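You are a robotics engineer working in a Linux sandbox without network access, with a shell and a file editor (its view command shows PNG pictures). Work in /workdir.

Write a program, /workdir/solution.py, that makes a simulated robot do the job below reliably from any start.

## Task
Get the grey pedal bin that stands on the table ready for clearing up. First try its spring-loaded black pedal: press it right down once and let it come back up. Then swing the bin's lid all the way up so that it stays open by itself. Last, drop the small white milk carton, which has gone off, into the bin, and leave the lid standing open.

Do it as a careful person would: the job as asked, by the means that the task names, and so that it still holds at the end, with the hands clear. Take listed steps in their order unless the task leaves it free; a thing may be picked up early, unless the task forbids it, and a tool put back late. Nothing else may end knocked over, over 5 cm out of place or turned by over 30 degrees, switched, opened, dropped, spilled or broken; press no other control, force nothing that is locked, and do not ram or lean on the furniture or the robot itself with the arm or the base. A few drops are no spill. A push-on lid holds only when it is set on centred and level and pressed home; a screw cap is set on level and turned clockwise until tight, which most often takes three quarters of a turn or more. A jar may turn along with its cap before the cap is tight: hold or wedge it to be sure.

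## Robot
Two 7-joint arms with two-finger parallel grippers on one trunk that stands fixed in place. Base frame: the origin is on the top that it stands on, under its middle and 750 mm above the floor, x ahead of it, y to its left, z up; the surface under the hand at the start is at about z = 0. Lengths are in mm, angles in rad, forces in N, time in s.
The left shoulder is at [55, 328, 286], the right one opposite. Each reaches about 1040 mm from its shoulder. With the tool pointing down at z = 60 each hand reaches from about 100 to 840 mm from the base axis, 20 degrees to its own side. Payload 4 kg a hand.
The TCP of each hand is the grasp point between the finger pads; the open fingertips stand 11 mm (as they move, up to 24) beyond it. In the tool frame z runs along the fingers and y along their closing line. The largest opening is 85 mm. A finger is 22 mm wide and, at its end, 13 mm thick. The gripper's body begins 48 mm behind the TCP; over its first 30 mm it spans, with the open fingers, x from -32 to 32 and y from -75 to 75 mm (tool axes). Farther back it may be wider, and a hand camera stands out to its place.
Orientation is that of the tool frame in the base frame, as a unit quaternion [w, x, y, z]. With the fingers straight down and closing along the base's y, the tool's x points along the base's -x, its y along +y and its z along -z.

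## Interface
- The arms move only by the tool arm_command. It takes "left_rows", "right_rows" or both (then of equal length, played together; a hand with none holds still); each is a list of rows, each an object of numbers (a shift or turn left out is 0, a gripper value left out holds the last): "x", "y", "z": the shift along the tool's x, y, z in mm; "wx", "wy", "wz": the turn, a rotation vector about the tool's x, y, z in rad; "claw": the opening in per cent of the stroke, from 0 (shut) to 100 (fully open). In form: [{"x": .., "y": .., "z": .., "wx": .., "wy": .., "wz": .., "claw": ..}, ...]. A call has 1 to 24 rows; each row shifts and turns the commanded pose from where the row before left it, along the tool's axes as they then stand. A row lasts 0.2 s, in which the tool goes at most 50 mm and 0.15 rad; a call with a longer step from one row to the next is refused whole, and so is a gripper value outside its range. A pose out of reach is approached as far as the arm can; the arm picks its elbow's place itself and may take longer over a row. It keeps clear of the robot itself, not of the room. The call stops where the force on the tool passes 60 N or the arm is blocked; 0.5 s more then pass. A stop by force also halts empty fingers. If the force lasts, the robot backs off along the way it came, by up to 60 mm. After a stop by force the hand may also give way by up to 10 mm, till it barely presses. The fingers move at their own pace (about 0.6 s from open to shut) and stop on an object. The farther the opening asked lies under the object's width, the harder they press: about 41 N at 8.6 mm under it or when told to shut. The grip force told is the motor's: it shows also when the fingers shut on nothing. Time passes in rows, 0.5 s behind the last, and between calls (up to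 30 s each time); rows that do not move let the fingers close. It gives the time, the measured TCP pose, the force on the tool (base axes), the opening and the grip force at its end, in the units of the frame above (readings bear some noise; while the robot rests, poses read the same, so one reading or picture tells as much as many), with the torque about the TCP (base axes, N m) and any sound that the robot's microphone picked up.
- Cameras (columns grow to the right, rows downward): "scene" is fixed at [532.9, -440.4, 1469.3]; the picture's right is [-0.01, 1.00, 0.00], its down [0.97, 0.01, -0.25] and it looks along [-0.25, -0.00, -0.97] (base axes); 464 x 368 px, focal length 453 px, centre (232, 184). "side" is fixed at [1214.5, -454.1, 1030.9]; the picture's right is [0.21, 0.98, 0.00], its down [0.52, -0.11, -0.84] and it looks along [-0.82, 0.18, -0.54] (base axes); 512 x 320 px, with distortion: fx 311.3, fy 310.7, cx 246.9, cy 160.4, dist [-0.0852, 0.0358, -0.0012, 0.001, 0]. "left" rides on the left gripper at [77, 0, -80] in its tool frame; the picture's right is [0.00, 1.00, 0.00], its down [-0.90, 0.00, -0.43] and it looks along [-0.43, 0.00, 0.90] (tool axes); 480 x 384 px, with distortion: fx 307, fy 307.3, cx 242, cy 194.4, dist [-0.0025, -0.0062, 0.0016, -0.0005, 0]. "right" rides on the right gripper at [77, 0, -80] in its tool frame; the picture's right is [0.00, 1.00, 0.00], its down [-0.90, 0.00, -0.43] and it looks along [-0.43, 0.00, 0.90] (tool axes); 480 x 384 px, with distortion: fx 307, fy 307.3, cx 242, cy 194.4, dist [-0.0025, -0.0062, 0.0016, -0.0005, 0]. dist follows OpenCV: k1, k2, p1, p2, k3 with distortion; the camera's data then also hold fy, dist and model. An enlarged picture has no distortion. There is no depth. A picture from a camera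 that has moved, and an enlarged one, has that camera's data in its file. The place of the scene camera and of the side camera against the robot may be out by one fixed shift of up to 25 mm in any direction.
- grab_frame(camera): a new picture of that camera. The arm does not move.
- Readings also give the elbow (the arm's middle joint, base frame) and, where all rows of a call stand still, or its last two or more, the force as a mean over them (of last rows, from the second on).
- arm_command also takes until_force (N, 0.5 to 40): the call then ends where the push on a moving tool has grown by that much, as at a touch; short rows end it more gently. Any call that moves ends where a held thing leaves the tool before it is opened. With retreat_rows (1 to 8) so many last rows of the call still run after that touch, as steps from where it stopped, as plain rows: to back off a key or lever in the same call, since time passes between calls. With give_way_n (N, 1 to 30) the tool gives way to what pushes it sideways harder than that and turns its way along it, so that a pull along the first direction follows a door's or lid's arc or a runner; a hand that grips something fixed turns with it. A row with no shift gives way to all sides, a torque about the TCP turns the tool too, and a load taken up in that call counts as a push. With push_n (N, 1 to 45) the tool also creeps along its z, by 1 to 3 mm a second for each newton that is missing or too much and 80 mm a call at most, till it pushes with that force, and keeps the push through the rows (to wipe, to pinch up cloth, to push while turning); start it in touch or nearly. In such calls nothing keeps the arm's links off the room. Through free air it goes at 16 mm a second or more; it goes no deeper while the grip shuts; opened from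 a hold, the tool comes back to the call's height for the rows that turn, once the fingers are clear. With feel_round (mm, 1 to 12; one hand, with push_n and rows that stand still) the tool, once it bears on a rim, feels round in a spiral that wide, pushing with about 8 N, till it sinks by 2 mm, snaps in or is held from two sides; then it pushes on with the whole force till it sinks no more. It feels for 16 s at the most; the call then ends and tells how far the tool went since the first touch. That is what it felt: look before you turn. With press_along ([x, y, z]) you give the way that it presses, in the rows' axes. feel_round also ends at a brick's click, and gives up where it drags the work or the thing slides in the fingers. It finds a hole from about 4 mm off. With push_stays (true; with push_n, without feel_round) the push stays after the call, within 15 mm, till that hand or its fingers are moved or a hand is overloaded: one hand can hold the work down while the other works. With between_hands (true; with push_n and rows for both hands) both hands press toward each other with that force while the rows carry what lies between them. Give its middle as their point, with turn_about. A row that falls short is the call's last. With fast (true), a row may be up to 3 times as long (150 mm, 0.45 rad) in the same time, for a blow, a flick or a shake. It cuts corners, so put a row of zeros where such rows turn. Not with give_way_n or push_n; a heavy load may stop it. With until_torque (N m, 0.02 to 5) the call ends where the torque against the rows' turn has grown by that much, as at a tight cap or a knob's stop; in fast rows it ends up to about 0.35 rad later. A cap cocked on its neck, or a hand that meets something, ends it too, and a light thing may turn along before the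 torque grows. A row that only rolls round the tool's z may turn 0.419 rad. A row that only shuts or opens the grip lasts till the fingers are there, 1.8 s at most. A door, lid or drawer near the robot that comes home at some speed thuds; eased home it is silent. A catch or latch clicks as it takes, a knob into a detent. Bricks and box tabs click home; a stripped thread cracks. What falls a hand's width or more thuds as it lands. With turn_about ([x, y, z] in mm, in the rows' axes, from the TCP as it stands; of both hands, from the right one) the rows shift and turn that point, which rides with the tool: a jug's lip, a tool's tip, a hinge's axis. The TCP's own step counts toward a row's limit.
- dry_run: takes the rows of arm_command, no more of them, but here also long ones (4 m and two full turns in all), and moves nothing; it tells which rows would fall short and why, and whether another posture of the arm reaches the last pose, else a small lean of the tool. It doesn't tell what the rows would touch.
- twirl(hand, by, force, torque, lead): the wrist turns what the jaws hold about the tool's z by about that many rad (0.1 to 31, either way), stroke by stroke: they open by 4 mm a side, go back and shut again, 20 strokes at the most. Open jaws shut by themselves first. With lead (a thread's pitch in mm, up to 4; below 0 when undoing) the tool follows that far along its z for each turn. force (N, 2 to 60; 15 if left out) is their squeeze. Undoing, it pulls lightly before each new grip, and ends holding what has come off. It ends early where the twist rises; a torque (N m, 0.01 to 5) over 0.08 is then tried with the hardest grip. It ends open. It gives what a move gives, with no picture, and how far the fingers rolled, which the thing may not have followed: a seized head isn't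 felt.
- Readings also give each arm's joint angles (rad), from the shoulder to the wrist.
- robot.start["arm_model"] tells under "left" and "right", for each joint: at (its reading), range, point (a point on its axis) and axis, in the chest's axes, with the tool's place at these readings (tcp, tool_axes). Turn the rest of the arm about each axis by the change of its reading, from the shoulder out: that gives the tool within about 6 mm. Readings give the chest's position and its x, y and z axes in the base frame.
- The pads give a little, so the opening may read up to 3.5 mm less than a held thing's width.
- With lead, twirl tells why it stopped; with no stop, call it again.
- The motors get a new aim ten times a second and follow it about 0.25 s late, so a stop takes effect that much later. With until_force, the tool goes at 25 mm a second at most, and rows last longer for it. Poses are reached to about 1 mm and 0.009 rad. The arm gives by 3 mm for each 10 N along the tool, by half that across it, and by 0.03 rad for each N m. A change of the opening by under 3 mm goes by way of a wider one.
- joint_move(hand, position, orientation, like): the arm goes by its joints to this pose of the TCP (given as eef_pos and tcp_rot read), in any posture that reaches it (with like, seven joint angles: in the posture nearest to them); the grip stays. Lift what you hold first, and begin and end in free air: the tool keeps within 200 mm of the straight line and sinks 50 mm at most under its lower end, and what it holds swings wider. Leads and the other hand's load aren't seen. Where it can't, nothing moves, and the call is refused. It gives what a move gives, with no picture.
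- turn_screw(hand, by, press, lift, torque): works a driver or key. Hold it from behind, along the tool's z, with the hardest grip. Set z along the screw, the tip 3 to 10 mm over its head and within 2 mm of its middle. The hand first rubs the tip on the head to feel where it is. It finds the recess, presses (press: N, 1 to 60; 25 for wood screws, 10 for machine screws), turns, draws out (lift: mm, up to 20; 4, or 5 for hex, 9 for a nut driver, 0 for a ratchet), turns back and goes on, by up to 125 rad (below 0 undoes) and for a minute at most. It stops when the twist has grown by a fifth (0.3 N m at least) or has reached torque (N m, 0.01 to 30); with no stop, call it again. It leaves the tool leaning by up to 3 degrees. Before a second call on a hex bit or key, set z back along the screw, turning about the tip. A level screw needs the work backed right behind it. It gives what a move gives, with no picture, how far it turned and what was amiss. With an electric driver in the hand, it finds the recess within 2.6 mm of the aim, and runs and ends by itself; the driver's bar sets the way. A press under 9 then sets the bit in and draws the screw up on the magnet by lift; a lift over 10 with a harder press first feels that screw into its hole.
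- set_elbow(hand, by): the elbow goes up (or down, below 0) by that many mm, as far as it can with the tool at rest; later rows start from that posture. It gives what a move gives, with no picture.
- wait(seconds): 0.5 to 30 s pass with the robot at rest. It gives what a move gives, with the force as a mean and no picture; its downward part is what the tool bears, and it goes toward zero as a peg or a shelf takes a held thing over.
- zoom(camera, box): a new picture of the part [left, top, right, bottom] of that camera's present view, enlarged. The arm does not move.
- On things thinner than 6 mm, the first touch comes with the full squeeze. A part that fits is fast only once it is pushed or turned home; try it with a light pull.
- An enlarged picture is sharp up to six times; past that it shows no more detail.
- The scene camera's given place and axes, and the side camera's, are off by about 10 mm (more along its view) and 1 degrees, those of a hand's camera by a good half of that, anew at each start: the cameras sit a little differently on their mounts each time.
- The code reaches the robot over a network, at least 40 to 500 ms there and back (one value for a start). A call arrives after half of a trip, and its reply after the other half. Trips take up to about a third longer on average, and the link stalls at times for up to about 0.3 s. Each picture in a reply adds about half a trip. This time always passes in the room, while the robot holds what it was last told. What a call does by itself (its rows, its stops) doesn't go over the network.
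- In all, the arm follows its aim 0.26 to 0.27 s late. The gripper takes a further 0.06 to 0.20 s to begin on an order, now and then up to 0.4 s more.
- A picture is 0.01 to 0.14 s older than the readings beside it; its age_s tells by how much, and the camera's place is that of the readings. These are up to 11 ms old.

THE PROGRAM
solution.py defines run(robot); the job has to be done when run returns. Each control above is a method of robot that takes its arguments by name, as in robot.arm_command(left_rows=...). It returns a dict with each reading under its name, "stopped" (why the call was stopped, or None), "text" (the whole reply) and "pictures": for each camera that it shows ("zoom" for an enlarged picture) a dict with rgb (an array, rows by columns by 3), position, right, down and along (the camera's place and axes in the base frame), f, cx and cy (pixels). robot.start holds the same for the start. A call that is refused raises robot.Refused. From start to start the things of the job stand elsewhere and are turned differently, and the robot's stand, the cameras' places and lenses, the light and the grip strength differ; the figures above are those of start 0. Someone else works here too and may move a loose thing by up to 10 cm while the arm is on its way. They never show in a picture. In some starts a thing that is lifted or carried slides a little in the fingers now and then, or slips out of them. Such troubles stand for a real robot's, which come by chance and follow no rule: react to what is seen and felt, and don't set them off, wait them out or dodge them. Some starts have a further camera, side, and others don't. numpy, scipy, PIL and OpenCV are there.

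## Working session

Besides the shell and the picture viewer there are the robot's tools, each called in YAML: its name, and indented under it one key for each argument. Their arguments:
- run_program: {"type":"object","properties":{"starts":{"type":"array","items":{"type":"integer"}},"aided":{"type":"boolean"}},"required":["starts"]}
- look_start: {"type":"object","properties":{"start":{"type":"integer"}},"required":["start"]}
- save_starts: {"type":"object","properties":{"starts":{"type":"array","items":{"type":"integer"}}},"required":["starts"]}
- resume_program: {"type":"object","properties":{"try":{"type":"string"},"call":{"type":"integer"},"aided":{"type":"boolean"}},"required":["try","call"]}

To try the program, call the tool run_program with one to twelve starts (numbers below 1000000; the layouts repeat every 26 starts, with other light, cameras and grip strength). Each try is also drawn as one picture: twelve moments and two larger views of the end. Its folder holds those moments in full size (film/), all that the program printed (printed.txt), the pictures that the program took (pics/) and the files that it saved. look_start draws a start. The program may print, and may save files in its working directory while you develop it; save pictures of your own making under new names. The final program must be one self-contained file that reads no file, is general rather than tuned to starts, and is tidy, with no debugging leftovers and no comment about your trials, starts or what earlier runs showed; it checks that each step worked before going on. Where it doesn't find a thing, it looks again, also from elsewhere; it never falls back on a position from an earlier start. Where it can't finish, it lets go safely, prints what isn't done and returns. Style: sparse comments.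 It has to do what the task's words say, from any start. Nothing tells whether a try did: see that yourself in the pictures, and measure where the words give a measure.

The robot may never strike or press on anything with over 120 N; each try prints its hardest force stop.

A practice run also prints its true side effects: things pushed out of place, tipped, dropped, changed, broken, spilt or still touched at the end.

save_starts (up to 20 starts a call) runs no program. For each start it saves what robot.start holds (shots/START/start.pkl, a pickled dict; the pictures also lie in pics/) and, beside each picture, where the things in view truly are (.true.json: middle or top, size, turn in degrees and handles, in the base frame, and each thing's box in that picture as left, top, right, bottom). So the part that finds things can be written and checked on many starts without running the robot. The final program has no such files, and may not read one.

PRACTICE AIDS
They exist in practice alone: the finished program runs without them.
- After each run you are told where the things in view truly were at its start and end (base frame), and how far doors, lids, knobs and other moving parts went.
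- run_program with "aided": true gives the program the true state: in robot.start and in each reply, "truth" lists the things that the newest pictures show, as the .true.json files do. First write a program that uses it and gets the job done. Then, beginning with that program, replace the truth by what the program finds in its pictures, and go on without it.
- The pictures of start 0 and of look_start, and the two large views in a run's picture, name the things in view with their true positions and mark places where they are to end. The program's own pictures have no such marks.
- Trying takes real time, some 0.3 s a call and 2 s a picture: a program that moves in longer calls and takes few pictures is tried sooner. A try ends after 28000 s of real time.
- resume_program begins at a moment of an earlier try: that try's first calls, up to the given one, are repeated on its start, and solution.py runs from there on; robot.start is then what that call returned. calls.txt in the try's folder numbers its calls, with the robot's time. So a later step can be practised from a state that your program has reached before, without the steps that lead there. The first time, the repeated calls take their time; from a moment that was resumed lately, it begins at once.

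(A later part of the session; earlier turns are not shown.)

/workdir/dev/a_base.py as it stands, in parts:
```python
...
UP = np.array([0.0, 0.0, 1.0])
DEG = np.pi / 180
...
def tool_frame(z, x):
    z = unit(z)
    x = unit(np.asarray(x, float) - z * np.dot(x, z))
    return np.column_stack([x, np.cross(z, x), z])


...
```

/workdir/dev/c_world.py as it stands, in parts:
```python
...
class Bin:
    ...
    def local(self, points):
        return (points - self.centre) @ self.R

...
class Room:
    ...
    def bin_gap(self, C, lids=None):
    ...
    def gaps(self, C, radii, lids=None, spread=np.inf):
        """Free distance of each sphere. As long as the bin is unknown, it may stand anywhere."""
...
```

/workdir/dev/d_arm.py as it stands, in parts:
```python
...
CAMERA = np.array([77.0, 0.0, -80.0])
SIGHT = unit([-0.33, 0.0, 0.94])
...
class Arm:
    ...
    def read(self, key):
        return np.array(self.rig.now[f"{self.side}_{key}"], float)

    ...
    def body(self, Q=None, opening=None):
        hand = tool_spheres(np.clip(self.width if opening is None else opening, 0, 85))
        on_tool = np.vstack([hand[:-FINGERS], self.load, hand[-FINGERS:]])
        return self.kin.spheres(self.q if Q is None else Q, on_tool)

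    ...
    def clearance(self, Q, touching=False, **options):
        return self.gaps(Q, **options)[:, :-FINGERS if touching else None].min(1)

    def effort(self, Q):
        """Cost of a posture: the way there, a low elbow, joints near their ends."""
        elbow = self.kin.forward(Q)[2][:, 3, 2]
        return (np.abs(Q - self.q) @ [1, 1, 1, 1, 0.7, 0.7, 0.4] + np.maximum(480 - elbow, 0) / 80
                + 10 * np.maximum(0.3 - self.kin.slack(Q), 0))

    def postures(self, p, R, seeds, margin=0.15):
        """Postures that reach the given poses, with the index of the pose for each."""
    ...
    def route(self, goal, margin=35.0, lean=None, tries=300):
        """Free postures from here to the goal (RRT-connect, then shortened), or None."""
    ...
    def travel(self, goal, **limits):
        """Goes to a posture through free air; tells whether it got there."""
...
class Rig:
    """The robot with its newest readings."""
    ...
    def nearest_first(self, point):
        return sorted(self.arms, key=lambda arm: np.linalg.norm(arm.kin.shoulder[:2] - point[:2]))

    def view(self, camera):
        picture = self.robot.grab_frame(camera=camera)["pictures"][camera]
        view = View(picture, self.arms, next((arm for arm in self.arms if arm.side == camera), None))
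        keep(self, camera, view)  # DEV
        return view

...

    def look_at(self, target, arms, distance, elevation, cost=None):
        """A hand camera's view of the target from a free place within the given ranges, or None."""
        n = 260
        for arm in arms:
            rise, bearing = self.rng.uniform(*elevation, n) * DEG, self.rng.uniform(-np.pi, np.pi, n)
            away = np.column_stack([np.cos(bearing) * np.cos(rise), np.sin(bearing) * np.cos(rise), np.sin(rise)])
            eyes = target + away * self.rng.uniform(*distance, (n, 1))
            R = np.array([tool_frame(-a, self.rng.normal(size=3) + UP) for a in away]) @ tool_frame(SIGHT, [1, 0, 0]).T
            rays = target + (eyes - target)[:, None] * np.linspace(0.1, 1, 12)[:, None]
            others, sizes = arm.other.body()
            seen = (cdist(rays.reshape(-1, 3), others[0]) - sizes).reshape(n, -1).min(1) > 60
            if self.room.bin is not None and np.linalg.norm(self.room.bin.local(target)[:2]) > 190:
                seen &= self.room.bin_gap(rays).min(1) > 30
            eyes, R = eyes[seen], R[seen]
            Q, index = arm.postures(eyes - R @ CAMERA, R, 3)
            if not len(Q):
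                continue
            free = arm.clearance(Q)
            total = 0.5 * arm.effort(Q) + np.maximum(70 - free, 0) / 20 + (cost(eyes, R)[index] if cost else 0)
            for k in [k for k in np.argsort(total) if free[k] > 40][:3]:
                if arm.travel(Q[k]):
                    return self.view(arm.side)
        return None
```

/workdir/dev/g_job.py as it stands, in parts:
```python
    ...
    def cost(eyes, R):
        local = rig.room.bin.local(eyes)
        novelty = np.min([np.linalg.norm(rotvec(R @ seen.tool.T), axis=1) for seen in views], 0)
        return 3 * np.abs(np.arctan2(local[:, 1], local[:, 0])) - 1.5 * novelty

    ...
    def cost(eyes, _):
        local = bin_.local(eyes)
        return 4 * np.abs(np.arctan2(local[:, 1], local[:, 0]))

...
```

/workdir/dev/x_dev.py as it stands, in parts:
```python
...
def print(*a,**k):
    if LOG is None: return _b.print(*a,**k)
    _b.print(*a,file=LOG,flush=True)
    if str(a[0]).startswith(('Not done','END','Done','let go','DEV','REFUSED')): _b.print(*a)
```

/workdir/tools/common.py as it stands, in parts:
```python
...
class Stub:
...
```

```bash
cd /workdir; cat dev/g_job.py
```

```text
def find_bin(rig):
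    """Puts the measured bin into the room; gives the arm that is to work on it."""
    views, evidences, tried = [], [], []
    for _ in range(6):
        views += rig.overview()
        evidences += [bin_evidence(view) for view in views[len(evidences):]]
        spot = untried(peaks(evidences, views, 12), tried, rig)
        view = rig.look_at(np.r_[spot, 280], rig.nearest_first(spot), (450, 600), (50, 75))
        if view and measure_bin(rig, view, spot, 110):
            return view.arm
        rig.room.bin = None
    raise Failure("the bin was not found")


def untried(found, tried, rig):
    """The best spot that has not been looked at, or else some other place in reach."""
    fresh = [spot for spot, _ in found if all(np.linalg.norm(spot - other) > 90 for other in tried)]
    tried.append(fresh[0] if fresh else rig.rng.uniform([250, -750], [750, 750]))
    return tried[-1]


def measure_bin(rig, view, centre, radius):
    """Fits the bin and the hand camera's mount to this view and two from the front."""
    arm, (pose, mount, score) = view.arm, bin_body(view, centre, radius)
    print("bin first", centre, pose, mount, score)  # DEV
    if score < 0.55:
        return False
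    views, guesses, facing = [view], [(pose, mount)], facing_evidence(view, pose, mount)
    for fixed in map(rig.view, rig.fixed_cameras):
        *guess, score = bin_body(fixed, pose, 60)
        facing = facing + (score > 0.55) * facing_evidence(fixed, *guess)

    def cost(eyes, R):
        local = rig.room.bin.local(eyes)
        novelty = np.min([np.linalg.norm(rotvec(R @ seen.tool.T), axis=1) for seen in views], 0)
        return 3 * np.abs(np.arctan2(local[:, 1], local[:, 0])) - 1.5 * novelty

    for _ in range(5):
        rig.room.bin = Bin(*pose[:2], YAWS[facing.argmax()])
        view = rig.look_at(rig.room.bin.point([100, 0, 250]), [arm], (330, 480), (30, 62), cost)
        *guess, score = bin_body(view, pose, 40) if view else (0,)
        print("bin view", YAWS[facing.argmax()] / DEG, guess, score)  # DEV
        if score < 0.55:
            continue
        views, guesses, facing = views + [view], guesses + [guess], facing + facing_evidence(view, *guess)
        if len(views) >= 3:
            pose, mounts, scores = fit(views, body_edges, guesses, ROUND_DOUBT, (4, 3))
            turns = np.array([facing_evidence(seen, pose, mounts[arm]) for seen in views])
            best = turns.sum(0).argmax()
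            print("bin fit", pose, YAWS[best] / DEG, mounts[arm], scores.ravel(), turns[:, best])  # DEV
            if scores[:, 0].min() > 0.5 and np.sort(turns[:, best])[-2] > 0.35:
                rig.room.bin = Bin(*pose[:2], YAWS[best])
                arm.mount, arm.doubt = mounts[arm], MOUNT_DOUBT / 5
                return True
    return False


def bin_in_place(rig, arm):
    """Whether the hand camera shows the bin, with its lid shut, where it was measured."""
    def shape(eyes):
        return join([body_edges(eyes, 96), handle_edges(eyes, 0), handle_edges(eyes, 1)])

    view = rig.view(arm.side)
    keep(rig, "inplace", view)  # DEV
    score = view.score(shape, rig.room.bin.pose[None], 4.0, contrast=0.15)[0][0]
    print("in place", score)  # DEV
    return score > 0.35


def measure_bin_again(rig, arm):
    for _ in range(3):
        centre = rig.room.bin.centre
        view = rig.look_at(centre + 280 * UP, [arm], (480, 620), (50, 75))
        if view and measure_bin(rig, view, centre, 130):
            return True
    return False


# ---------------------------------------------------------------- pedal and lid

FINGERTIPS = np.array([[x, y, 24.0] for x in (-11, 11) for y in (-13, 13)])
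PEDAL = np.array([152.0, 0.0, 43.0])


def try_pedal(rig, arm):
    for attempt in range(7):
        if press_pedal(rig, arm):
            return
        if attempt % 2 and np.linalg.norm(rig.room.carton[:3] - rig.room.bin.point(PEDAL)) < 260:
            move_carton_aside(rig, arm)
    raise Failure("the pedal could not be pressed")


def press_pedal(rig, arm):
    """One try with the shut fingertips; tells whether the pedal went right down."""
    arm.grip(0)
    bin_, rng, n = rig.room.bin, rig.rng, 400
    side, tilt, offset = rng.uniform(-75, 75, n) * DEG, rng.uniform(20, 42, n) * DEG, rng.uniform(-12, 12, n)
    R = leaning(bin_.yaw + side, tilt, np.pi + side + rng.uniform(-0.8, 0.8, n))
    drop = -(R @ FINGERTIPS.T)[:, 2].min(1)
    on_table = bin_.point(np.column_stack([np.full(n, PEDAL[0]), offset, drop])) - R[:, :, 2] * [24, 24, 0]
    P = on_table[:, None] + np.array([150, PEDAL[2] + 8, 10])[:, None] * UP

    def clearance(_, Q):
        # The pedal lifts the lid.
        return arm.clearance(Q, touching=True, lids=tuple(np.arange(0, 91, 15) * DEG), spread=10)

    k = arm.begin(P, R[:, None].repeat(3, 1), 10 * tilt, clearance, 10)
    if k is None:
        return False
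    above, near = (P[k, 0], R[k]), (P[k, 1], R[k])
    pressed = False
    if bin_in_place(rig, arm) and not arm.follow([near], step=5, until_force=4):
        pressed = push_pedal(arm, drop[k])
        arm.follow([near], step=1.0)
        print("eased", heard(rig))  # DEV
    arm.follow([above])
    if not pressed:
        measure_bin_again(rig, arm)
    return pressed


def push_pedal(arm, drop):
    """Pushes down in small steps; tells whether the pedal gave way and then stood on its stop."""
    touch = None
    for _ in range(32):
        stopped = arm.shift(-2.0 * UP)
        height, push = arm.p[2] - drop, arm.read("force")[2]
        print("  pedal %.1f" % height, arm.read("force"), stopped, heard(arm.rig))  # DEV
        if touch is None and push > 4:
            touch = height
        if push > 24 or stopped or height < (PEDAL[2] - 14 if touch is None else 2):
            return touch is not None and touch - height > 22 and push > 18
    return False


def lid_paths(rig, angles, n=200):
    """Paths of the shut fingertips that slide under the lid's tab and go round the hinge with it."""
    bin_, rng, part = rig.room.bin, rig.rng, angles / LID_OPEN
    side = np.clip(rng.uniform(-65, 65, (n, 1)) + rng.normal(0, 15, (n, 1)) * part, -65, 65) * DEG
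    pitch = (rng.uniform(0, 12, (n, 1)) * (1 - part) + rng.uniform(-30, 30, (n, 1)) * part) * DEG
    R = leaning(bin_.yaw + side, np.pi / 2 + pitch, rng.integers(-1, 2, (n, 1)) * np.pi / 2)
    P = np.zeros((n, len(angles), 3))
    for k, angle in enumerate(angles):
        lid = bin_.R @ turn([0, -1, 0], angle)
        corners = FINGERTIPS @ R[:, k].transpose(0, 2, 1) @ lid
        bearing = corners[np.arange(n), (corners[..., 2] - 0.01 * corners[..., 0]).argmax(1)]
        inmost = corners[..., 0].min(1) if angle == 0 else bearing[:, 0]
        offset = np.column_stack([inmost, corners[..., 1].mean(1), bearing[:, 2]])
        P[:, k] = bin_.on_lid([132, 0, 348], angle) - offset @ lid.T
    P[:, 0] += 60 * bin_.front
    P[:, :2] -= 12 * UP
    return P, R, 5 * np.abs(side[:, 0])


def open_lid(rig, arm):
    angles = np.r_[0, 0, 0:89:8, 98] * DEG

    def clearance(k, Q):
        return arm.clearance(Q, touching=True, lids=(min(angles[k], LID_OPEN),))

    for _ in range(4):
        arm.grip(0)
        P, R, cost = lid_paths(rig, angles)
        k = arm.begin(P, R, cost, clearance, 4)
        if k is None:
            continue
        if bin_in_place(rig, arm):
            swing_lid(rig, arm, list(zip(P[k], R[k])))
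            if lid_stands(rig, arm):
                return
        measure_bin_again(rig, arm)
    raise Failure("the lid does not stand open")


def swing_lid(rig, arm, poses):
    if arm.follow(poses[1:2], step=4, until_force=6):
        arm.follow(poses[:1])
        return
    for k in range(2, len(poses) - 1, 3):
        if arm.follow(poses[k:min(k + 3, len(poses) - 1)], step=10) or np.linalg.norm(arm.read("force")) > 12:
            arm.follow(poses[k - 1::-1], step=8)
            return
        show(arm, "  lid %d" % k)  # DEV
    arm.follow(poses[-1:], step=2, until_force=3)
    show(arm, "  lid end")  # DEV
    arm.shift(90 * rig.room.bin.front, step=15)


def lid_stands(rig, arm):
    """Looks from the front for the raised lid over the bin's dark mouth."""
    bin_ = rig.room.bin
    rig.room.lids = (0.0, LID_OPEN)

    def cost(eyes, _):
        local = bin_.local(eyes)
        return 4 * np.abs(np.arctan2(local[:, 1], local[:, 0]))

    for _ in range(3):
        view = rig.look_at(bin_.point([-40, 0, 420]), [arm], (400, 520), (20, 55), cost)
        if view is None:
            continue
        keep(rig, "lid", view)  # DEV
        outline = max(view.score(raised_lid_edges, grid(bin_.centre, 8, 4, [bin_.yaw]), 2.0, contrast=0.15)[0])
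        covered = plainness(view, bin_.centre[None, :2], 90, BIN_HEIGHT, 1.0)[0]
        print("lid", outline, covered)  # DEV
        if outline > 0.4 and covered < 0.3:
            rig.room.lids = (LID_OPEN,)
            return True
        if covered > 0.6:
            rig.room.lids = (0.0,)
            break
    return False


# ---------------------------------------------------------------- carton

def spot_carton(view, centre, radius, shapes):
    """The best match near the centre: score, half sizes and pose."""
    spots, best = grid(centre, radius, 5, [0])[:, :2], (0.0, None, None)
    for half in shapes:
        scores, yaws = carton_scores(view, spots, half, 5)
        k = scores.argmax()
        print("    ", half, "%.2f" % scores[k], spots[k], yaws[k] / DEG)  # DEV
        if scores[k] > best[0]:
            best = scores[k], half, np.r_[spots[k], 0, yaws[k]]
    return best


def measure_carton(rig, arm, centre, radius, shapes):
    """Puts the carton into the room if two hand views agree on it near the centre."""
    last = None

    def cost(eyes, _):
        return -np.minimum(np.linalg.norm(eyes - last[0].eye, axis=1), 300) / 60 if last else np.zeros(len(eyes))

    for _ in range(4):
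        distance = (280, 380) if last else (radius + 240, radius + 340)
        view = rig.look_at(np.r_[centre, 60], [arm, arm.other], distance, (50, 80), cost)
        if view is None:
            return False
        keep(rig, "carton", view)  # DEV
        score, half, pose = spot_carton(view, centre, 140 if last else radius, shapes)
        print("carton view", centre, score, half, pose)  # DEV
        if score < 0.5:
            return False
        centre = pose[:2]
        if last and np.linalg.norm(centre - last[1][:2]) < 30:
            guesses = [(np.r_[last[1][:3], pose[3]], last[0].mount), (pose, view.mount)]
            fitted, _, scores = fit([last[0], view], partial(carton_edges, half=half), guesses, [100, 100, 5, 0.5])
            print("carton fit", fitted, scores.ravel())  # DEV
            if scores[:, 0].min() > 0.55:
                rig.room.carton, rig.room.half, rig.room.spread = fitted, half, 120
                return True
        last = view, pose
    return False


def find_carton(rig, arm):
    """Looks for the carton where it last was, and then all over the table."""
    room, views, evidences, tried = rig.room, [], [], []
    shapes = [STANDING] + [LYING_FLAT, LYING_EDGE] * room.fallen
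    arm.grip(85)
    if room.carton.any() and measure_carton(rig, arm, room.carton[:2], 220 if room.fallen else 140, shapes):
        return True
    room.spread = np.inf
    for _ in range(6):
        views += rig.overview()
        evidences += [np.max([carton_evidence(view, half) for half in shapes], 0) for view in views[len(evidences):]]
        if measure_carton(rig, arm, untried(peaks(evidences, views, 6), tried, rig), 140, shapes):
            return True
    return False


def pick_up(rig, arm):
    """Takes the carton from above by two of its long sides and lifts it; tells whether the fingers had it."""
    n, pose, half = 120, rig.room.carton, rig.room.half
    standing = half == STANDING
    tilt = rig.rng.uniform(-1, 1, n) ** 3 * 40 * DEG
    R = leaning(pose[3] + standing * np.pi / 2 + np.pi * rig.rng.integers(2, size=n), tilt, 0)
    middle = np.r_[pose[:2], max(pose[2], 0) + half[2]]
    # Any deeper, and the links behind the pads would meet the carton first.
    grasp = middle + np.maximum(half[2] - 25 + 17 * np.abs(tilt), 2)[:, None] * UP
    P = np.stack([grasp - 120 * R[:, :, 2], grasp, grasp + 110 * UP], 1)
    k = arm.begin(P, R[:, None].repeat(3, 1), 15 * np.abs(tilt), lambda _, Q: arm.clearance(Q, spread=0), 0)
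    if k is None:
        return False
    view = rig.view(arm.side)
    keep(rig, "pregrasp", view)  # DEV
    seen, _, scores = fit([view], partial(carton_edges, half=half), [(pose, view.mount)], [4, 4, 3, 0.1], (10, 6, 3))
    print("pregrasp", seen - pose, scores, tilt[k] / DEG)  # DEV
    if scores[0, 0] < 0.45 or np.linalg.norm((seen - pose)[:2]) > 8:
        return False
    arm.follow([(P[k, 1], R[k])], step=5, until_force=4)
    show(arm, "down")  # DEV
    if np.linalg.norm(arm.p - P[k, 1]) < 10:
        arm.grip(0)
        show(arm, "gripped")  # DEV
        if 38 < arm.width < 68:
            # The last sphere leaves room for the carton to slide down in the fingers.
            length = UP if standing else heading(pose[3])
            centres = middle + np.array([40 * length, 0 * length, -40 * length, -(half[2] + 3) * UP])
            arm.load, arm.taken = np.column_stack([(centres - arm.p) @ arm.R, np.full(4, 42)]), (arm.p, arm.R)
            rig.room.spread = 0
            arm.follow([(P[k, 2], R[k])], step=12)
            show(arm, "lifted")  # DEV
            return True
        arm.grip(85)
    arm.follow([(P[k, 0], R[k])], step=15)
    return False


def set_down(rig, arm, spots, cost):
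    """Stands the held carton, as it stood, on one of the spots."""
    grasps = np.column_stack([spots, np.full(len(spots), arm.taken[0][2])])
    spins = rig.rng.uniform(-np.pi, np.pi, len(spots))
    R = Rotation.from_rotvec(spins[:, None] * UP).as_matrix() @ arm.taken[1]
    P = grasps[:, None] + np.array([130, 90])[:, None] * UP
    k = arm.begin(P, R[:, None].repeat(2, 1), cost + np.abs(spins), lambda _, Q: arm.clearance(Q), 0, lean=60 * DEG)
    if k is not None:
        if arm.follow([(grasps[k] - 12 * UP, R[k])], step=3, until_force=2):
            arm.grip(85)
        arm.follow([(P[k, 0], R[k])], step=15)


def move_carton_aside(rig, arm):
    """Moves the carton from the pedal to a bare patch of the table."""
    room = rig.room
    view = find_carton(rig, arm) and rig.look_at(room.carton[:3], [arm], (520, 640), (65, 90))
    if not view:
        return
    keep(rig, "aside", view)  # DEV
    spots = grid(room.carton, 260, 20, [0])[:, :3]
    spots = spots[(np.linalg.norm(spots - room.bin.point(PEDAL), axis=1) > 270)
                  & (np.linalg.norm(spots - room.bin.centre, axis=1) > 300)]
    pixels = view.project(spots[:, None] + grid([0, 0], 60, 8, [0])[:, :3])
    bareness = (np.abs(view.sample(view.light, pixels) - view.dark) < 0.45) * view.sample(view.open, pixels)
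    cost = 150 * (1 - bareness.mean(1)) + np.linalg.norm(spots - room.carton[:3], axis=1) / 40
    best = np.argsort(cost)[:12].repeat(12)
    print("aside", spots[best[::12]], cost[best[::12]])  # DEV
    if pick_up(rig, arm):
        for _ in range(3):
            if arm.holding:
                set_down(rig, arm, spots[best, :2], cost[best])
        if arm.holding:
            raise Failure("the carton could not be set aside")
    find_carton(rig, arm)


def drop_in(rig, arm):
    """Lowers the held carton into the bin's mouth and lets go."""
    n, rng = 200, rig.rng
    tilt = rng.uniform(0, 1, n) ** 2 * 45 * DEG
    R = leaning(rng.uniform(-np.pi, np.pi, n), tilt, rng.uniform(-np.pi, np.pi, n))
    centred = rig.room.bin.point([10, 0, BIN_HEIGHT]) - R @ arm.load[1, :3]
    P = centred[:, None] + np.array([150, 60, -20])[:, None] * UP
    k = arm.begin(P, R[:, None].repeat(3, 1), 15 * tilt, lambda _, Q: arm.clearance(Q, opening=85), 15, lean=60 * DEG)
    if k is not None:
        show(arm, "over")  # DEV
        keep(rig, "over", rig.view(arm.side))  # DEV
        arm.follow([(P[k, 2], R[k])], step=5, until_force=8)
        show(arm, "lowered")  # DEV
        arm.grip(85)
        arm.follow([(P[k, 0], R[k])], step=20)


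def carton_in_bin(rig, arm):
    """Looks from above for a light patch of the carton's size on the bin's dark floor."""
    bin_ = rig.room.bin
    x, y = np.meshgrid(*[np.arange(-108, 109, 4)] * 2)
    floor = bin_.point(np.dstack([x, y, np.full(x.shape, 65)]))
    for _ in range(3):
        view = rig.look_at(bin_.point([0, 0, 200]), [arm], (380, 480), (72, 90),
                           lambda eyes, _: np.linalg.norm(bin_.local(eyes)[:, :2], axis=1) / 25)
        if view is None:
            continue
        keep(rig, "inside", view)  # DEV
        at_rim = bin_.local(floor + (view.eye - floor) * (BIN_HEIGHT - 65) / (view.eye[2] - 65))
        pixels = view.project(floor)
        seen = (np.hypot(x, y) < 108) & (np.hypot(at_rim[..., 0], at_rim[..., 1]) < 112)
        seen &= view.sample(view.open, pixels) > 0
        if seen.sum() < 800:
            continue
        light = view.sample(cv2.GaussianBlur(view.light, (0, 0), 1.0), pixels)
        patch = np.uint8(seen & (light > np.percentile(light[seen], 35) + 0.4))
        area = 16 * cv2.morphologyEx(patch, cv2.MORPH_OPEN, cv2.getStructuringElement(cv2.MORPH_ELLIPSE, (7, 7))).sum()
        print("inside", seen.sum(), np.percentile(light[seen], [10, 35, 90, 97]), area)  # DEV
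        if area > 1500:
            return True
    return False


def bin_carton(rig, arm):
    for _ in range(8):
        if not find_carton(rig, arm):
            raise Failure("the carton was not found")
        if not pick_up(rig, arm):
            continue
        for _ in range(3):
            if arm.holding:
                drop_in(rig, arm)
        if arm.holding:
            raise Failure("the carton could not be brought over the bin")
        if np.linalg.norm(rig.room.carton[:3] - rig.room.bin.centre) < 170 and carton_in_bin(rig, arm):
            return
    raise Failure("the carton could not be put into the bin")


def let_go(rig, arm):
    """Sets a held carton down where it was taken, and backs off from whatever the hand is near."""
    if arm.holding:
        set_down(rig, arm, np.tile(arm.taken[0][:2], (40, 1)), np.zeros(40))
    if arm.holding:
        arm.shift((25 - arm.p[2]) * UP, step=5, until_force=4)
        arm.grip(85)
    if rig.room.bin and arm.clearance(arm.q)[0] < 10:
        arm.shift(-100 * arm.R[:, 2], step=5, until_force=8)


def run(robot):
    rig = Rig(robot)
    left = ["try the pedal", "open the lid", "drop the carton into the bin", "leave the lid standing open"]
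    try:
        arm = find_bin(rig)
        find_carton(rig, arm)
        try_pedal(rig, arm)
        left.pop(0)
        open_lid(rig, arm)
        left.pop(0)
        bin_carton(rig, arm)
        left.pop(0)
        if not lid_stands(rig, arm):
            open_lid(rig, arm)
        print("Done: the pedal was tried, the carton is in the bin and the lid stands open.")
    except (Failure, robot.Refused) as trouble:
        print(f"Not done: {', '.join(left)} ({trouble}).")
        for arm in rig.arms:
            with suppress(robot.Refused):
                let_go(rig, arm)
    dump(rig)  # DEV
```

```bash
cd /workdir; cat dev/x_dev.py dev/y_guard.py tools/build.sh tools/kept.py tools/common.py; cat runs/015_start22/calls.txt | cut -c1-200; head -20 runs/012_start22/log.txt; python tools/kept.py 015_start22
```

```text
np.set_printoptions(precision=2,suppress=True,linewidth=220)
def truth(rep,name):
    T=rep['truth']
    for t in (T if isinstance(T,list) else T['things']):
        if t['name']==name: return t
def true_bin(rep):
    l=truth(rep,'pedal bin lid'); a=np.array(l['axis']); f=np.cross(UP,a); f/=np.linalg.norm(f)
    c=np.array(l['pivot'])+125*f
    return Bin(c[0],c[1],np.arctan2(f[1],f[0]))
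def show(arm,tag=''):
    l=arm.rig.now; d=arm.side
    print(tag,'t',l['time'],'p',l[d+'_eef_pos'],'F',l[d+'_force'],'w',l[d+'_gripper_width'],'q',l[d+'_joint angles'],'stop',l['stopped'], '|', l['text'].split('chest axes')[1].split(']]')[1].strip()[:200])
KEPT=[]
def heard(rig):
    return rig.now['text'].split('chest axes')[1].split(']]')[1].strip()[:200]
def keep(rig,tag,view):
    if view is None: return
    if KEPT and KEPT[-1][1]['pic'] is view.picture: KEPT[-1][0]=tag; return
    r=rig.room
    KEPT.append([tag,dict(pic=view.picture,side=view.arm and view.arm.side,now={k:v for k,v in rig.now.items() if k not in('pictures','truth')},
        bin=r.bin and (r.bin.centre[0],r.bin.centre[1],r.bin.yaw),carton=r.carton,mounts=[(a.mount,a.doubt) for a in rig.arms])])
def dump(rig):
    import pickle
    pickle.dump(({k:v for k,v in rig.robot.start.items() if k!='pictures'},KEPT),open('views.pkl','wb'))
    print('END t',rig.now['time'])
    LOG.close()
import builtins as _b
LOG=open('log.txt','w') if __name__!='__main__' else None
def print(*a,**k):
    if LOG is None: return _b.print(*a,**k)
    _b.print(*a,file=LOG,flush=True)
    if str(a[0]).startswith(('Not done','END','Done','let go','DEV','REFUSED')): _b.print(*a)

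import signal as _sig, os as _os, threading as _th, sys as _sys
def _guard():
    print('DEV GUARD: out of real time'); _sys.stdout.flush(); _os._exit(3)
_t=_th.Timer(900,_guard); _t.daemon=True; _t.start()
#!/bin/bash
cd /workdir/dev; cat a_base.py b_kin.py c_world.py d_arm.py "$@" y_guard.py > ../solution.py
exec(open('tools/common.py').read())
# kept.py run [first [scale [cols]]]
rig,V=load_kept(glob.glob('runs/'+sys.argv[1])[0]); a=int(sys.argv[2]) if len(sys.argv)>2 else 0; sc=float(sys.argv[3]) if len(sys.argv)>3 else 0.7; ims=[]
for k,v in list(enumerate(V))[a:]:
    im=cv2.resize(v.picture['rgb'][:,:,::-1],None,fx=sc,fy=sc,interpolation=cv2.INTER_AREA); cv2.putText(im,'%d %s'%(k,v.tag),(3,14),0,0.5,(0,255,255),1); ims.append(im)
cv2.imwrite('view/a.png',tile(ims,int(sys.argv[4]) if len(sys.argv)>4 else 4))
import pickle, json, glob, sys, os, time
for f in ('a_base','b_kin','c_world','d_arm','e_see','f_find','x_dev'): exec(open(f'/workdir/dev/{f}.py').read())
def loadpic(path):
    j=json.load(open(path.replace('.png','.json')))
    p={k:(np.array(v,float) if isinstance(v,list) else v) for k,v in j.items()}
    p['rgb']=cv2.imread(path)[:,:,::-1].copy(); return p
def proj(pic,X):
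    d=X-pic['position']; c=np.stack([d@pic['right'],d@pic['down'],d@pic['along']],-1)
    x,y=c[...,0]/c[...,2],c[...,1]/c[...,2]
    if 'dist' in pic:
        k1,k2,p1,p2,k3=pic['dist']; r=x*x+y*y; g=1+k1*r+k2*r*r+k3*r**3
        x,y=x*g+2*p1*x*y+p2*(r+2*x*x),y*g+p1*(r+2*y*y)+2*p2*x*y
    return np.stack([pic['f']*x+pic['cx'],pic.get('fy',pic['f'])*y+pic['cy']],-1)
BA=Bin(250,-570,np.pi/2); BB=Bin(551.7,721.3,-np.pi/4)
def tile(ims,cols):
    H=max(i.shape[0] for i in ims);W=max(i.shape[1] for i in ims); rows=(len(ims)+cols-1)//cols
    o=np.zeros((rows*H,cols*W,3),np.uint8)
    for k,im in enumerate(ims): o[k//cols*H:k//cols*H+im.shape[0],k%cols*W:k%cols*W+im.shape[1]]=im
    return o
from functools import partial
class Stub:
    def __init__(s,start): s.start=start
def load_views(d):
    st,out=pickle.load(open(d+'/views.pkl','rb')); rig=Rig(Stub(st)); V={}
    for tag,v in out:
        rig.now=v['now']; V[tag]=View(v['pic'],rig.arms,next((a for a in rig.arms if a.side==v['side']),None))
    return rig,st,V
def draw(view,shape,pose,mount=None,sc=2,crop=None):
    im=cv2.resize(view.picture['rgb'][:,:,::-1],None,fx=sc,fy=sc,interpolation=cv2.INTER_CUBIC)
    im[cv2.resize(view.open,None,fx=sc,fy=sc)==0,1]//=2
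    l,px,n,sg,w,_=(x[0] for x in view.edges(shape,pose[None],mount))
    for p,nn,s,ww in zip(px,n,sg,w):
        if ww>0:
            a=(p+0.5)*sc-0.5; t=np.array([-nn[1],nn[0]])*3
            cv2.line(im,tuple(((a-t)*16).astype(int)),tuple(((a+t)*16).astype(int)),(0,0,255) if s else (0,255,0),1,cv2.LINE_AA,4)
    if crop:
        c=(px.mean(0)*sc).astype(int); im=cv2.getRectSubPix(im,(crop,crop),tuple(map(float,c)))
    return im

def load_kept(d):
    st,out=pickle.load(open(d+'/views.pkl','rb')); st['pictures']={}; rig=Rig(Stub(st)); V=[]
    for tag,v in out:
        rig.now=v['now']
        for a,(m,db) in zip(rig.arms,v['mounts']): a.mount,a.doubt=m,db
        w=View(v['pic'],rig.arms,next((a for a in rig.arms if a.side==v['side']),None)); w.tag=tag; w.bin=v['bin'] and Bin(*v['bin']); w.carton=v['carton']; w.now=v['now']; V.append(w)
    return rig,V
1 0.2 s grab_frame
2 0.5 s grab_frame
3 0.8 s grab_frame
4 1.1 s grab_frame
5 3.6 s grab_frame
6 3.9 s grab_frame
7 4.2 s grab_frame
8 4.5 s grab_frame
9 9.4 s joint_move
10 12.3 s joint_move
11 14.8 s joint_move
12 15.0 s grab_frame
13 16.1 s grab_frame
14 16.4 s grab_frame
15 16.8 s grab_frame
16 17.1 s grab_frame
17 21.0 s joint_move
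18 21.2 s grab_frame
19 22.1 s grab_frame
20 22.4 s grab_frame
21 22.7 s grab_frame
22 23.1 s grab_frame
23 30.5 s joint_move
24 30.7 s grab_frame
25 31.5 s grab_frame
26 31.8 s grab_frame
27 32.0 s grab_frame
28 32.4 s grab_frame
29 35.9 s joint_move
30 36.0 s grab_frame
31 37.1 s grab_frame
32 37.4 s grab_frame
33 37.7 s grab_frame
34 38.0 s grab_frame
35 43.7 s joint_move
36 43.9 s grab_frame
bin first [ 248. -552.] [ 254.65 -567.74   -0.17    0.  ] [  0.64  -0.69 -16.82   0.01   0.01  -0.  ] 0.8813925821909784
bin view 89.0 [array([ 249.56, -578.56,   -0.16,   -0.  ]), array([ -2.54,   0.94, -12.23,   0.  ,   0.01,   0.  ])] 0.7951702810398489
bin view 90.0 [array([ 256.1 , -577.68,   -0.18,    0.  ]), array([ -0.6 ,  -3.26, -12.72,   0.  ,   0.  ,  -0.  ])] 0.7635541844002846
bin fit [ 249.84 -569.87    0.32    0.  ] 90.0 [  3.76   0.8  -18.18   0.     0.01   0.  ] [0.89 1.   0.79 0.89 0.76 0.92] [0.5  0.59 0.53]
     (27.0, 22.0, 62.0) 0.82 [ 338. -304.] 45.0
carton view [ 338. -294.] 0.8185046702382065 (27.0, 22.0, 62.0) [ 338.   -304.      0.      0.79]
     (27.0, 22.0, 62.0) 0.75 [ 343. -304.] 45.0
carton view [ 338. -304.] 0.7509145774250104 (27.0, 22.0, 62.0) [ 343.   -304.      0.      0.79]
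carton fit [ 339.38 -302.71   -0.57    0.84] [0.85 1.   0.73 1.  ]
Not done: the pedal could not be pressed
END t 57.3
```

```bash
cd /workdir; cat tools/mock.py; cat > tools/t9.py <<'EOF'
exec(open('tools/common.py').read())
st,out=pickle.load(open('runs/015_start22/views.pkl','rb')); st['pictures']={}
rig=Rig(Stub(st))
for a in rig.arms:
    print(a.side,a.q,a.gaps(a.q)[0])
arm=rig.arms[1]
target=np.r_[248,-552,280.]
for trial in range(6):
    n=260
    rise, bearing = rig.rng.uniform(50,75, n) * DEG, rig.rng.uniform(-np.pi, np.pi, n)
    away = np.column_stack([np.cos(bearing) * np.cos(rise), np.sin(bearing) * np.cos(rise), np.sin(rise)])
    eyes = target + away * rig.rng.uniform(450,600, (n, 1))
    R = np.array([tool_frame(-a, rig.rng.normal(size=3) + UP) for a in away]) @ tool_frame(SIGHT, [1, 0, 0]).T
    Q, index = arm.postures(eyes - R @ CAMERA, R, 3)
    G=arm.gaps(Q); free=G.min(1)
    print(len(Q),(free>40).sum(),np.bincount(G.argmin(1)))
    total = 0.5 * arm.effort(Q) + np.maximum(70 - free, 0) / 20
    for k in [k for k in np.argsort(total) if free[k] > 40][:3]:
        t=time.time(); r=arm.route(Q[k]); print('  ',Q[k],free[k],r and len(r),time.time()-t)
EOF
python tools/t9.py
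```

```text
# kinematic stand-in for the robot: catches crashes and planning failures offline
import pickle, json, glob, sys, copy, numpy as np, time
from scipy.spatial.transform import Rotation
def load_truth(i):
    T={}
    for f in glob.glob(f'/workdir/shots/{i}/pics/*.true.json'):
        for t in json.load(open(f))['things']: T.setdefault(t['name'],t)
    return list(T.values())
class Mock:
    class Refused(Exception): pass
    def __init__(s,ns,i):
        s.start=pickle.load(open(f'/workdir/shots/{i}/start.pkl','rb')); s.start['truth']=load_truth(i)
        s.now={k:v for k,v in s.start.items() if k!='pictures'}; s.kin={d:ns['Kinematics'](s.start,d) for d in('left','right')}; s.calls=0; s.trace=[]
    def put(s,d,q):
        p,R,_,_=s.kin[d].forward(np.array(q)); s.now=dict(s.now); s.now[d+'_joint angles']=[round(float(a),3) for a in q]
        s.now[d+'_eef_pos']=p[0].round(1).tolist(); s.now[d+'_tcp_rot']=np.roll(Rotation.from_matrix(R[0]).as_quat(),1).tolist(); s.now['stopped']=None; s.trace.append((d,np.array(q)))
    def joint_move(s,hand,position,orientation,like):
        s.calls+=1; s.put(hand,like); return s.now
    def arm_command(s,left_rows=None,right_rows=None,**kw):
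        s.calls+=1
        for d,rows in(('left',left_rows),('right',right_rows)):
            if not rows: continue
            q=np.array(s.now[d+'_joint angles']); p,R,_,_=s.kin[d].forward(q); p,R=p[0],R[0]
            for r in rows:
                p=p+R@[r.get(k,0) for k in'xyz']; R=R@Rotation.from_rotvec([r.get('w'+k,0) for k in'xyz']).as_matrix()
                Q,ok=s.kin[d].inverse(p,R,q,0.0); q=Q[0]
                if not ok[0]: print('MOCK short')
                s.put(d,q)
                if 'claw' in r: s.now[d+'_gripper_width']=r['claw']*0.85
        return s.now
    def wait(s,seconds): return s.now
    def zoom(s,camera,box): return {'pictures':{'zoom':s.start['pictures'][camera]},'text':'','truth':s.start['truth']}
    def grab_frame(s,camera): return {'pictures':{camera:s.start['pictures'][camera]},'text':'','truth':s.start['truth']}
if __name__=='__main__':
    for i in sys.argv[1:]:
        ns={}; exec(compile(open('/workdir/solution.py').read(),'solution.py','exec'),ns)
        m=Mock(ns,int(i)); t=time.time(); ns['run'](m); print('calls',m.calls,'cpu',time.time()-t)
left [-1.86 -0.26 -1.45  1.57 -0.26  1.6  -2.74] [461.31    inf 164.55 222.88 223.07 217.43 208.12 201.28 275.83 262.67 272.47 268.09 257.89 211.26 161.99 109.39  76.39  50.39  98.34  70.32  54.37  54.4   29.36  29.41   9.37   9.41  -1.63  -1.6 ]
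right [ 2.   -0.69  1.09  1.62  0.62  1.83  2.3 ] [230.26    inf 150.86 215.54  20.22  68.9  114.87 160.84 187.37 218.21 243.05 252.21 257.05 210.46 161.22 108.55  75.55  49.55  97.59  69.61  53.54  53.55  28.54  28.55   8.54   8.55  -2.46  -2.45]
14 0 [11  0  0  0  2  0  0  1]
16 2 [13  0  0  0  0  0  0  3]
   [-0.87 -0.54 -0.37  1.25  0.09  1.87  0.44] 47.88862453295215 3 0.07812929153442383
   [ 1.98  0.55 -2.53  1.37  2.89 -1.89  2.78] 60.33301900908512 3 0.3619048595428467
26 5 [19  0  0  0  0  0  0  7]
   [-0.63 -0.48 -0.59  1.33  0.27  1.89  0.46] 93.3253882606891 3 0.05492353439331055
   [ 2.31  0.57 -2.04  1.51 -0.43  1.89  1.36] 40.70738452279201 3 0.16939640045166016
   [ 2.31  0.57 -2.03  1.51 -0.43  1.89  1.36] 40.691814795605865 3 0.2563621997833252
19 3 [12  0  0  0  2  0  0  5]
   [ 2.53  0.57 -1.99  1.4  -0.38  1.89  1.06] 63.432413250808196 4 0.24636125564575195
   [-0.81 -0.56 -0.42  1.24  0.23  1.89 -0.29] 43.074066129671564 3 0.055857181549072266
   [-1.13 -0.55 -0.82  1.23  0.21  1.88 -0.06] 41.49563106463302 3 0.05974221229553223
15 3 [9 0 0 0 1 0 0 5]
   [ 2.73  0.48 -1.89  1.28 -0.31  1.89  0.39] 116.07368260601817 3 0.08495783805847168
   [ 2.73  0.48 -1.89  1.28 -0.31  1.89  0.39] 116.07439650490963 3 0.07330012321472168
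   [-0.73 -0.6  -0.69  1.49 -2.73 -1.86  1.82] 42.93472061879234 3 0.07797574996948242
28 0 [20  0  0  0  3  0  0  5]
```

```bash
cd /workdir; python - <<'EOF'
import re
p='dev/d_arm.py'; s=open(p).read()
old=s[s.index("    def look_at(self"):]
new='''    def viewpoints(self, arm, target, distance, elevation, cost, n=400):
        """The best few free postures in which the arm's camera has the target in sight."""
        rise, bearing = self.rng.uniform(*elevation, n) * DEG, self.rng.uniform(-np.pi, np.pi, n)
        away = np.column_stack([np.cos(bearing) * np.cos(rise), np.sin(bearing) * np.cos(rise), np.sin(rise)])
        eyes = target + away * self.rng.uniform(*distance, (n, 1))
        R = np.array([tool_frame(-a, self.rng.normal(size=3) + UP) for a in away]) @ tool_frame(SIGHT, [1, 0, 0]).T
        rays = target + (eyes - target)[:, None] * np.linspace(0.1, 1, 12)[:, None]
        others, sizes = arm.other.body()
        seen = (cdist(rays.reshape(-1, 3), others[0]) - sizes).reshape(n, -1).min(1) > 60
        if self.room.bin is not None and np.linalg.norm(self.room.bin.local(target)[:2]) > 190:
            seen &= self.room.bin_gap(rays).min(1) > 30
        eyes, R = eyes[seen], R[seen]
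        Q, index = arm.postures(eyes - R @ CAMERA, R, 3)
        if not len(Q):
            return []
        free = arm.clearance(Q)
        total = 0.5 * arm.effort(Q) + np.maximum(70 - free, 0) / 20 + (cost(eyes, R)[index] if cost else 0)
        print("  viewpoints", arm.side, len(Q), (free > 40).sum())  # DEV
        return [Q[k] for k in np.argsort(total) if free[k] > 40][:3]

    def look_at(self, target, arms, distance, elevation, cost=None):
        """A hand camera's view of the target, if possible from within the given ranges; or None."""
        for ease in (0.0, 0.1, 0.2):
            for arm in arms:
                distances = distance[0] * (1 - ease), distance[1] * (1 + ease)
                for q in self.viewpoints(arm, target, distances, (elevation[0] - 70 * ease, elevation[1]), cost):
                    if arm.travel(q):
                        return self.view(arm.side)
        return None
'''
s=s.replace(old,new); open(p,'w').write(s)
p='dev/g_job.py'; s=open(p).read()
s=s.replace("rig.nearest_first(spot), (450, 600), (50, 75))","rig.nearest_first(spot), (420, 600), (45, 75))")
s=s.replace("[arm], (480, 620), (50, 75))","[arm], (440, 620), (45, 75))")
open(p,'w').write(s)
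EOF
cat tools/off.py; python tools/off.py '01*' | tail -20; tools/build.sh e_see.py f_find.py x_dev.py g_job.py
```

```text
exec(open('tools/common.py').read())
import re
for d in sys.argv[1:]:
  for run in sorted(glob.glob('runs/'+d)):
    if not os.path.exists(run+'/log.txt'): continue
    st,out=pickle.load(open(run+'/views.pkl','rb')); st['pictures']={}; rig=Rig(Stub(st)); side=[v['side'] for t,v in out if t=='inplace' or t=='carton'][0]; arm=[a for a in rig.arms if a.side==side][0]
    for l in open(run+'/log.txt'):
        if l.startswith(('OFF None','REFUSED')):
            got,want=[np.array(x.split(),float) for x in re.findall(r'\[([^\]]*)\]',l)[-2:]]
            o=[]
            for q in (want,got):
                C,r=arm.body(q); C=C[0]; z=C[:,2]; mast=cylinder_gap(np.hypot(C[:,0]+0.25*z,C[:,1]),z,60,0,1000)-r; up=np.hypot(C[:,0],C[:,1])-r
                oth,sz=arm.other.body(); tcp,_,pts,_=arm.kin.forward(q)
                o.append('elbow %s mast %4d axis %4d other %4d'%(pts[0,3].round(),mast[2:].min(),up[2:].min(),(cdist(C,oth[0])-sz-r[:,None]).min()))
            print(run[5:],l[:3],' | '.join(o),'tcp',tcp[0].round(),'dq %.2f'%np.abs(got-want).max())
012_start0 OFF elbow [198.  21. 473.] mast  156 axis  114 other  141 | elbow [ -70. -174.  654.] mast   63 axis   75 other  165 tcp [ 214. -327.  643.] dq 3.85
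012_start0 OFF elbow [ 47. -35. 585.] mast   62 axis  -15 other  128 | elbow [ -30. -144.  652.] mast   62 axis   73 other  225 tcp [ 445. -243. 1020.] dq 0.47
012_start0 OFF elbow [188.  65. 354.] mast  122 axis  101 other  135 | elbow [ 34. -16. 565.] mast   41 axis  -36 other  120 tcp [ 292. -312.  552.] dq 0.89
012_start0 OFF elbow [188.  65. 354.] mast  122 axis  101 other  135 | elbow [ 34. -16. 565.] mast   41 axis  -36 other  120 tcp [ 294. -310.  554.] dq 0.89
012_start0 OFF elbow [ 66.  15. 527.] mast   64 axis   -6 other  103 | elbow [ 21. -33. 581.] mast   35 axis  -35 other  130 tcp [ 251. -340.  576.] dq 0.27
012_start0 OFF elbow [106.  37. 486.] mast   87 axis   36 other  102 | elbow [-63. -67. 590.] mast  -26 axis   -2 other  154 tcp [ 216. -325.  643.] dq 0.73
012_start0 OFF elbow [170.  25. 484.] mast  139 axis   90 other  131 | elbow [ 74. -58. 606.] mast   98 axis   19 other  140 tcp [ 290. -352.  585.] dq 0.55
012_start0 OFF elbow [170.  25. 484.] mast  139 axis   90 other  131 | elbow [ 74. -54. 603.] mast   97 axis   18 other  138 tcp [ 290. -349.  585.] dq 0.55
012_start0 OFF elbow [115.   4. 536.] mast  110 axis   41 other  113 | elbow [ 78. -48. 598.] mast   98 axis   17 other  134 tcp [ 292. -351.  582.] dq 0.28
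012_start0 OFF elbow [115.   4. 536.] mast  110 axis   41 other  113 | elbow [ 83. -37. 586.] mast   98 axis   16 other  127 tcp [ 291. -350.  583.] dq 0.23Traceback (most recent call last):
  File "/workdir/tools/off.py", line 6, in <module>
    st,out=pickle.load(open(run+'/views.pkl','rb')); st['pictures']={}; rig=Rig(Stub(st)); side=[v['side'] for t,v in out if t=='inplace' or t=='carton'][0]; arm=[a for a in rig.arms if a.side==side][0]
                       ~~~~^^^^^^^^^^^^^^^^^^^^^^^
FileNotFoundError: [Errno 2] No such file or directory: 'runs/014_start0/views.pkl'
```

run_program:
  starts: [22,19]

```text
start 22: the program ran to its end; ended at 277 s after 135 calls; force stops 0; side effects: none; picture: runs/016_start22/film.png
truly, at the start (base frame, mm): pedal middle [250.0, -420.0, 39.0], turned to -0.0 degrees (shut 0.0, open 6.0); pedal bin lid middle [250.0, -569.0, 363.0], turned to -0.0 degrees (shut 0.0, open 94.0); milk carton middle [342.0, -303.0, 62.0], turned 139.0 degrees; spool of braid middle [330.0, 300.0, 11.0], turned -98.0 degrees; long wooden rule middle [410.0, 411.0, 2.0], turned 0.0 degrees; pedal bin middle [250.0, -570.0, 173.0], turned -180.0 degrees; sorting tray middle [530.0, 260.0, 18.0], turned -90.0 degrees; magnifying glass middle [320.0, 150.0, 9.0], turned -10.0 degrees; hook rig middle [555.0, -364.0, 0.0]; hook pouch middle [333.0, -131.0, 11.0]; hook rig middle [575.0, -353.0, 0.0]; empty pouch middle [505.0, -168.0, 2.0]
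truly, at the end (base frame, mm): pedal middle [250.0, -420.0, 39.0], turned to -0.0 degrees (shut 0.0, open 6.0); pedal bin lid middle [250.0, -718.0, 474.0], turned to 94.0 degrees (shut 0.0, open 94.0); milk carton middle [259.0, -615.0, 50.0], turned 170.0 degrees; spool of braid middle [330.0, 300.0, 11.0], turned -98.0 degrees; long wooden rule middle [410.0, 411.0, 2.0], turned 0.0 degrees; sorting tray middle [530.0, 260.0, 18.0], turned -90.0 degrees; magnifying glass middle [320.0, 150.0, 9.0], turned -10.0 degrees
truly, parts that move: pedal turns from 0 (shut) to 6 (open) degrees: -0 at the start, -0 to 6.5 on the way, -0 at the end; pedal bin lid turns from 0 (shut) to 94 (open) degrees: -0 at the start, -0 to 94 on the way, 94 at the end
let go at [ 500.2 -301.8  103.2] 98.2 
REFUSED [-1.67 -0.72 -1.6   1.7   0.28  1.38  0.16] [-1.9  -1.39 -1.83  1.87  0.3   1.63 -0.29]
REFUSED [-1.67 -0.72 -1.6   1.7   0.28  1.38  0.16] [-1.9  -1.39 -1.83  1.87  0.3   1.63 -0.29]
let go at [ 498.7 -302.8  210. ] 226.8 stopped in row 10 (right hand): the held thing left the tool; the commanded pose is now the measured one
let go at [ 239.2 -555.   360.9] 267.6 heard: thud
Done: the pedal was tried, the carton is in the bin and the lid stands open.
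END t 276.3

start 19: the program ran to its end; ended at 282 s after 127 calls; force stops 0; side effects: none; picture: runs/016_start19/film.png
truly, at the start (base frame, mm): pedal middle [250.0, -420.0, 39.0], turned to -0.0 degrees (shut 0.0, open 6.0); pedal bin lid middle [250.0, -569.0, 363.0], turned to -0.0 degrees (shut 0.0, open 94.0); milk carton middle [621.0, 76.0, 62.0], turned 180.0 degrees; spool of braid middle [330.0, 300.0, 11.0], turned -98.0 degrees; long wooden rule middle [410.0, 411.0, 2.0], turned 0.0 degrees; pedal bin middle [250.0, -570.0, 173.0], turned -180.0 degrees; sorting tray middle [530.0, 260.0, 18.0], turned -90.0 degrees; magnifying glass middle [320.0, 150.0, 9.0], turned -10.0 degrees; hook rig middle [555.0, -364.0, 0.0]; hook pouch middle [333.0, -131.0, 11.0]; hook rig middle [575.0, -353.0, 0.0]; empty pouch middle [505.0, -168.0, 2.0]
truly, at the end (base frame, mm): pedal middle [250.0, -420.0, 39.0], turned to -0.0 degrees (shut 0.0, open 6.0); pedal bin lid middle [250.0, -718.0, 474.0], turned to 94.0 degrees (shut 0.0, open 94.0); milk carton middle [283.0, -532.0, 53.0], turned 21.0 degrees; bin top [250.0, -570.0, 24.0], turned -180.0 degrees; spool of braid middle [330.0, 300.0, 11.0], turned -98.0 degrees; long wooden rule middle [410.0, 411.0, 2.0], turned 0.0 degrees; sorting tray middle [530.0, 260.0, 18.0], turned -90.0 degrees; magnifying glass middle [320.0, 150.0, 9.0], turned -10.0 degrees
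truly, parts that move: pedal turns from 0 (shut) to 6 (open) degrees: -0 at the start, -0 to 6.5 on the way, -0 at the end; pedal bin lid turns from 0 (shut) to 94 (open) degrees: -0 at the start, -0 to 94 on the way, 94 at the end
REFUSED [-1.8  -1.29 -1.47  1.83 -0.02  1.25 -1.2 ] [-1.62 -1.53 -1.59  2.02  0.18  1.38 -1.63]
REFUSED [-1.8  -1.29 -1.47  1.83 -0.02  1.25 -1.2 ] [-1.62 -1.53 -1.59  2.02  0.18  1.38 -1.63]
let go at [ 238.3 -551.   358.1] 270.1 heard: thud
Done: the pedal was tried, the carton is in the bin and the lid stands open.
END t 281.7
```

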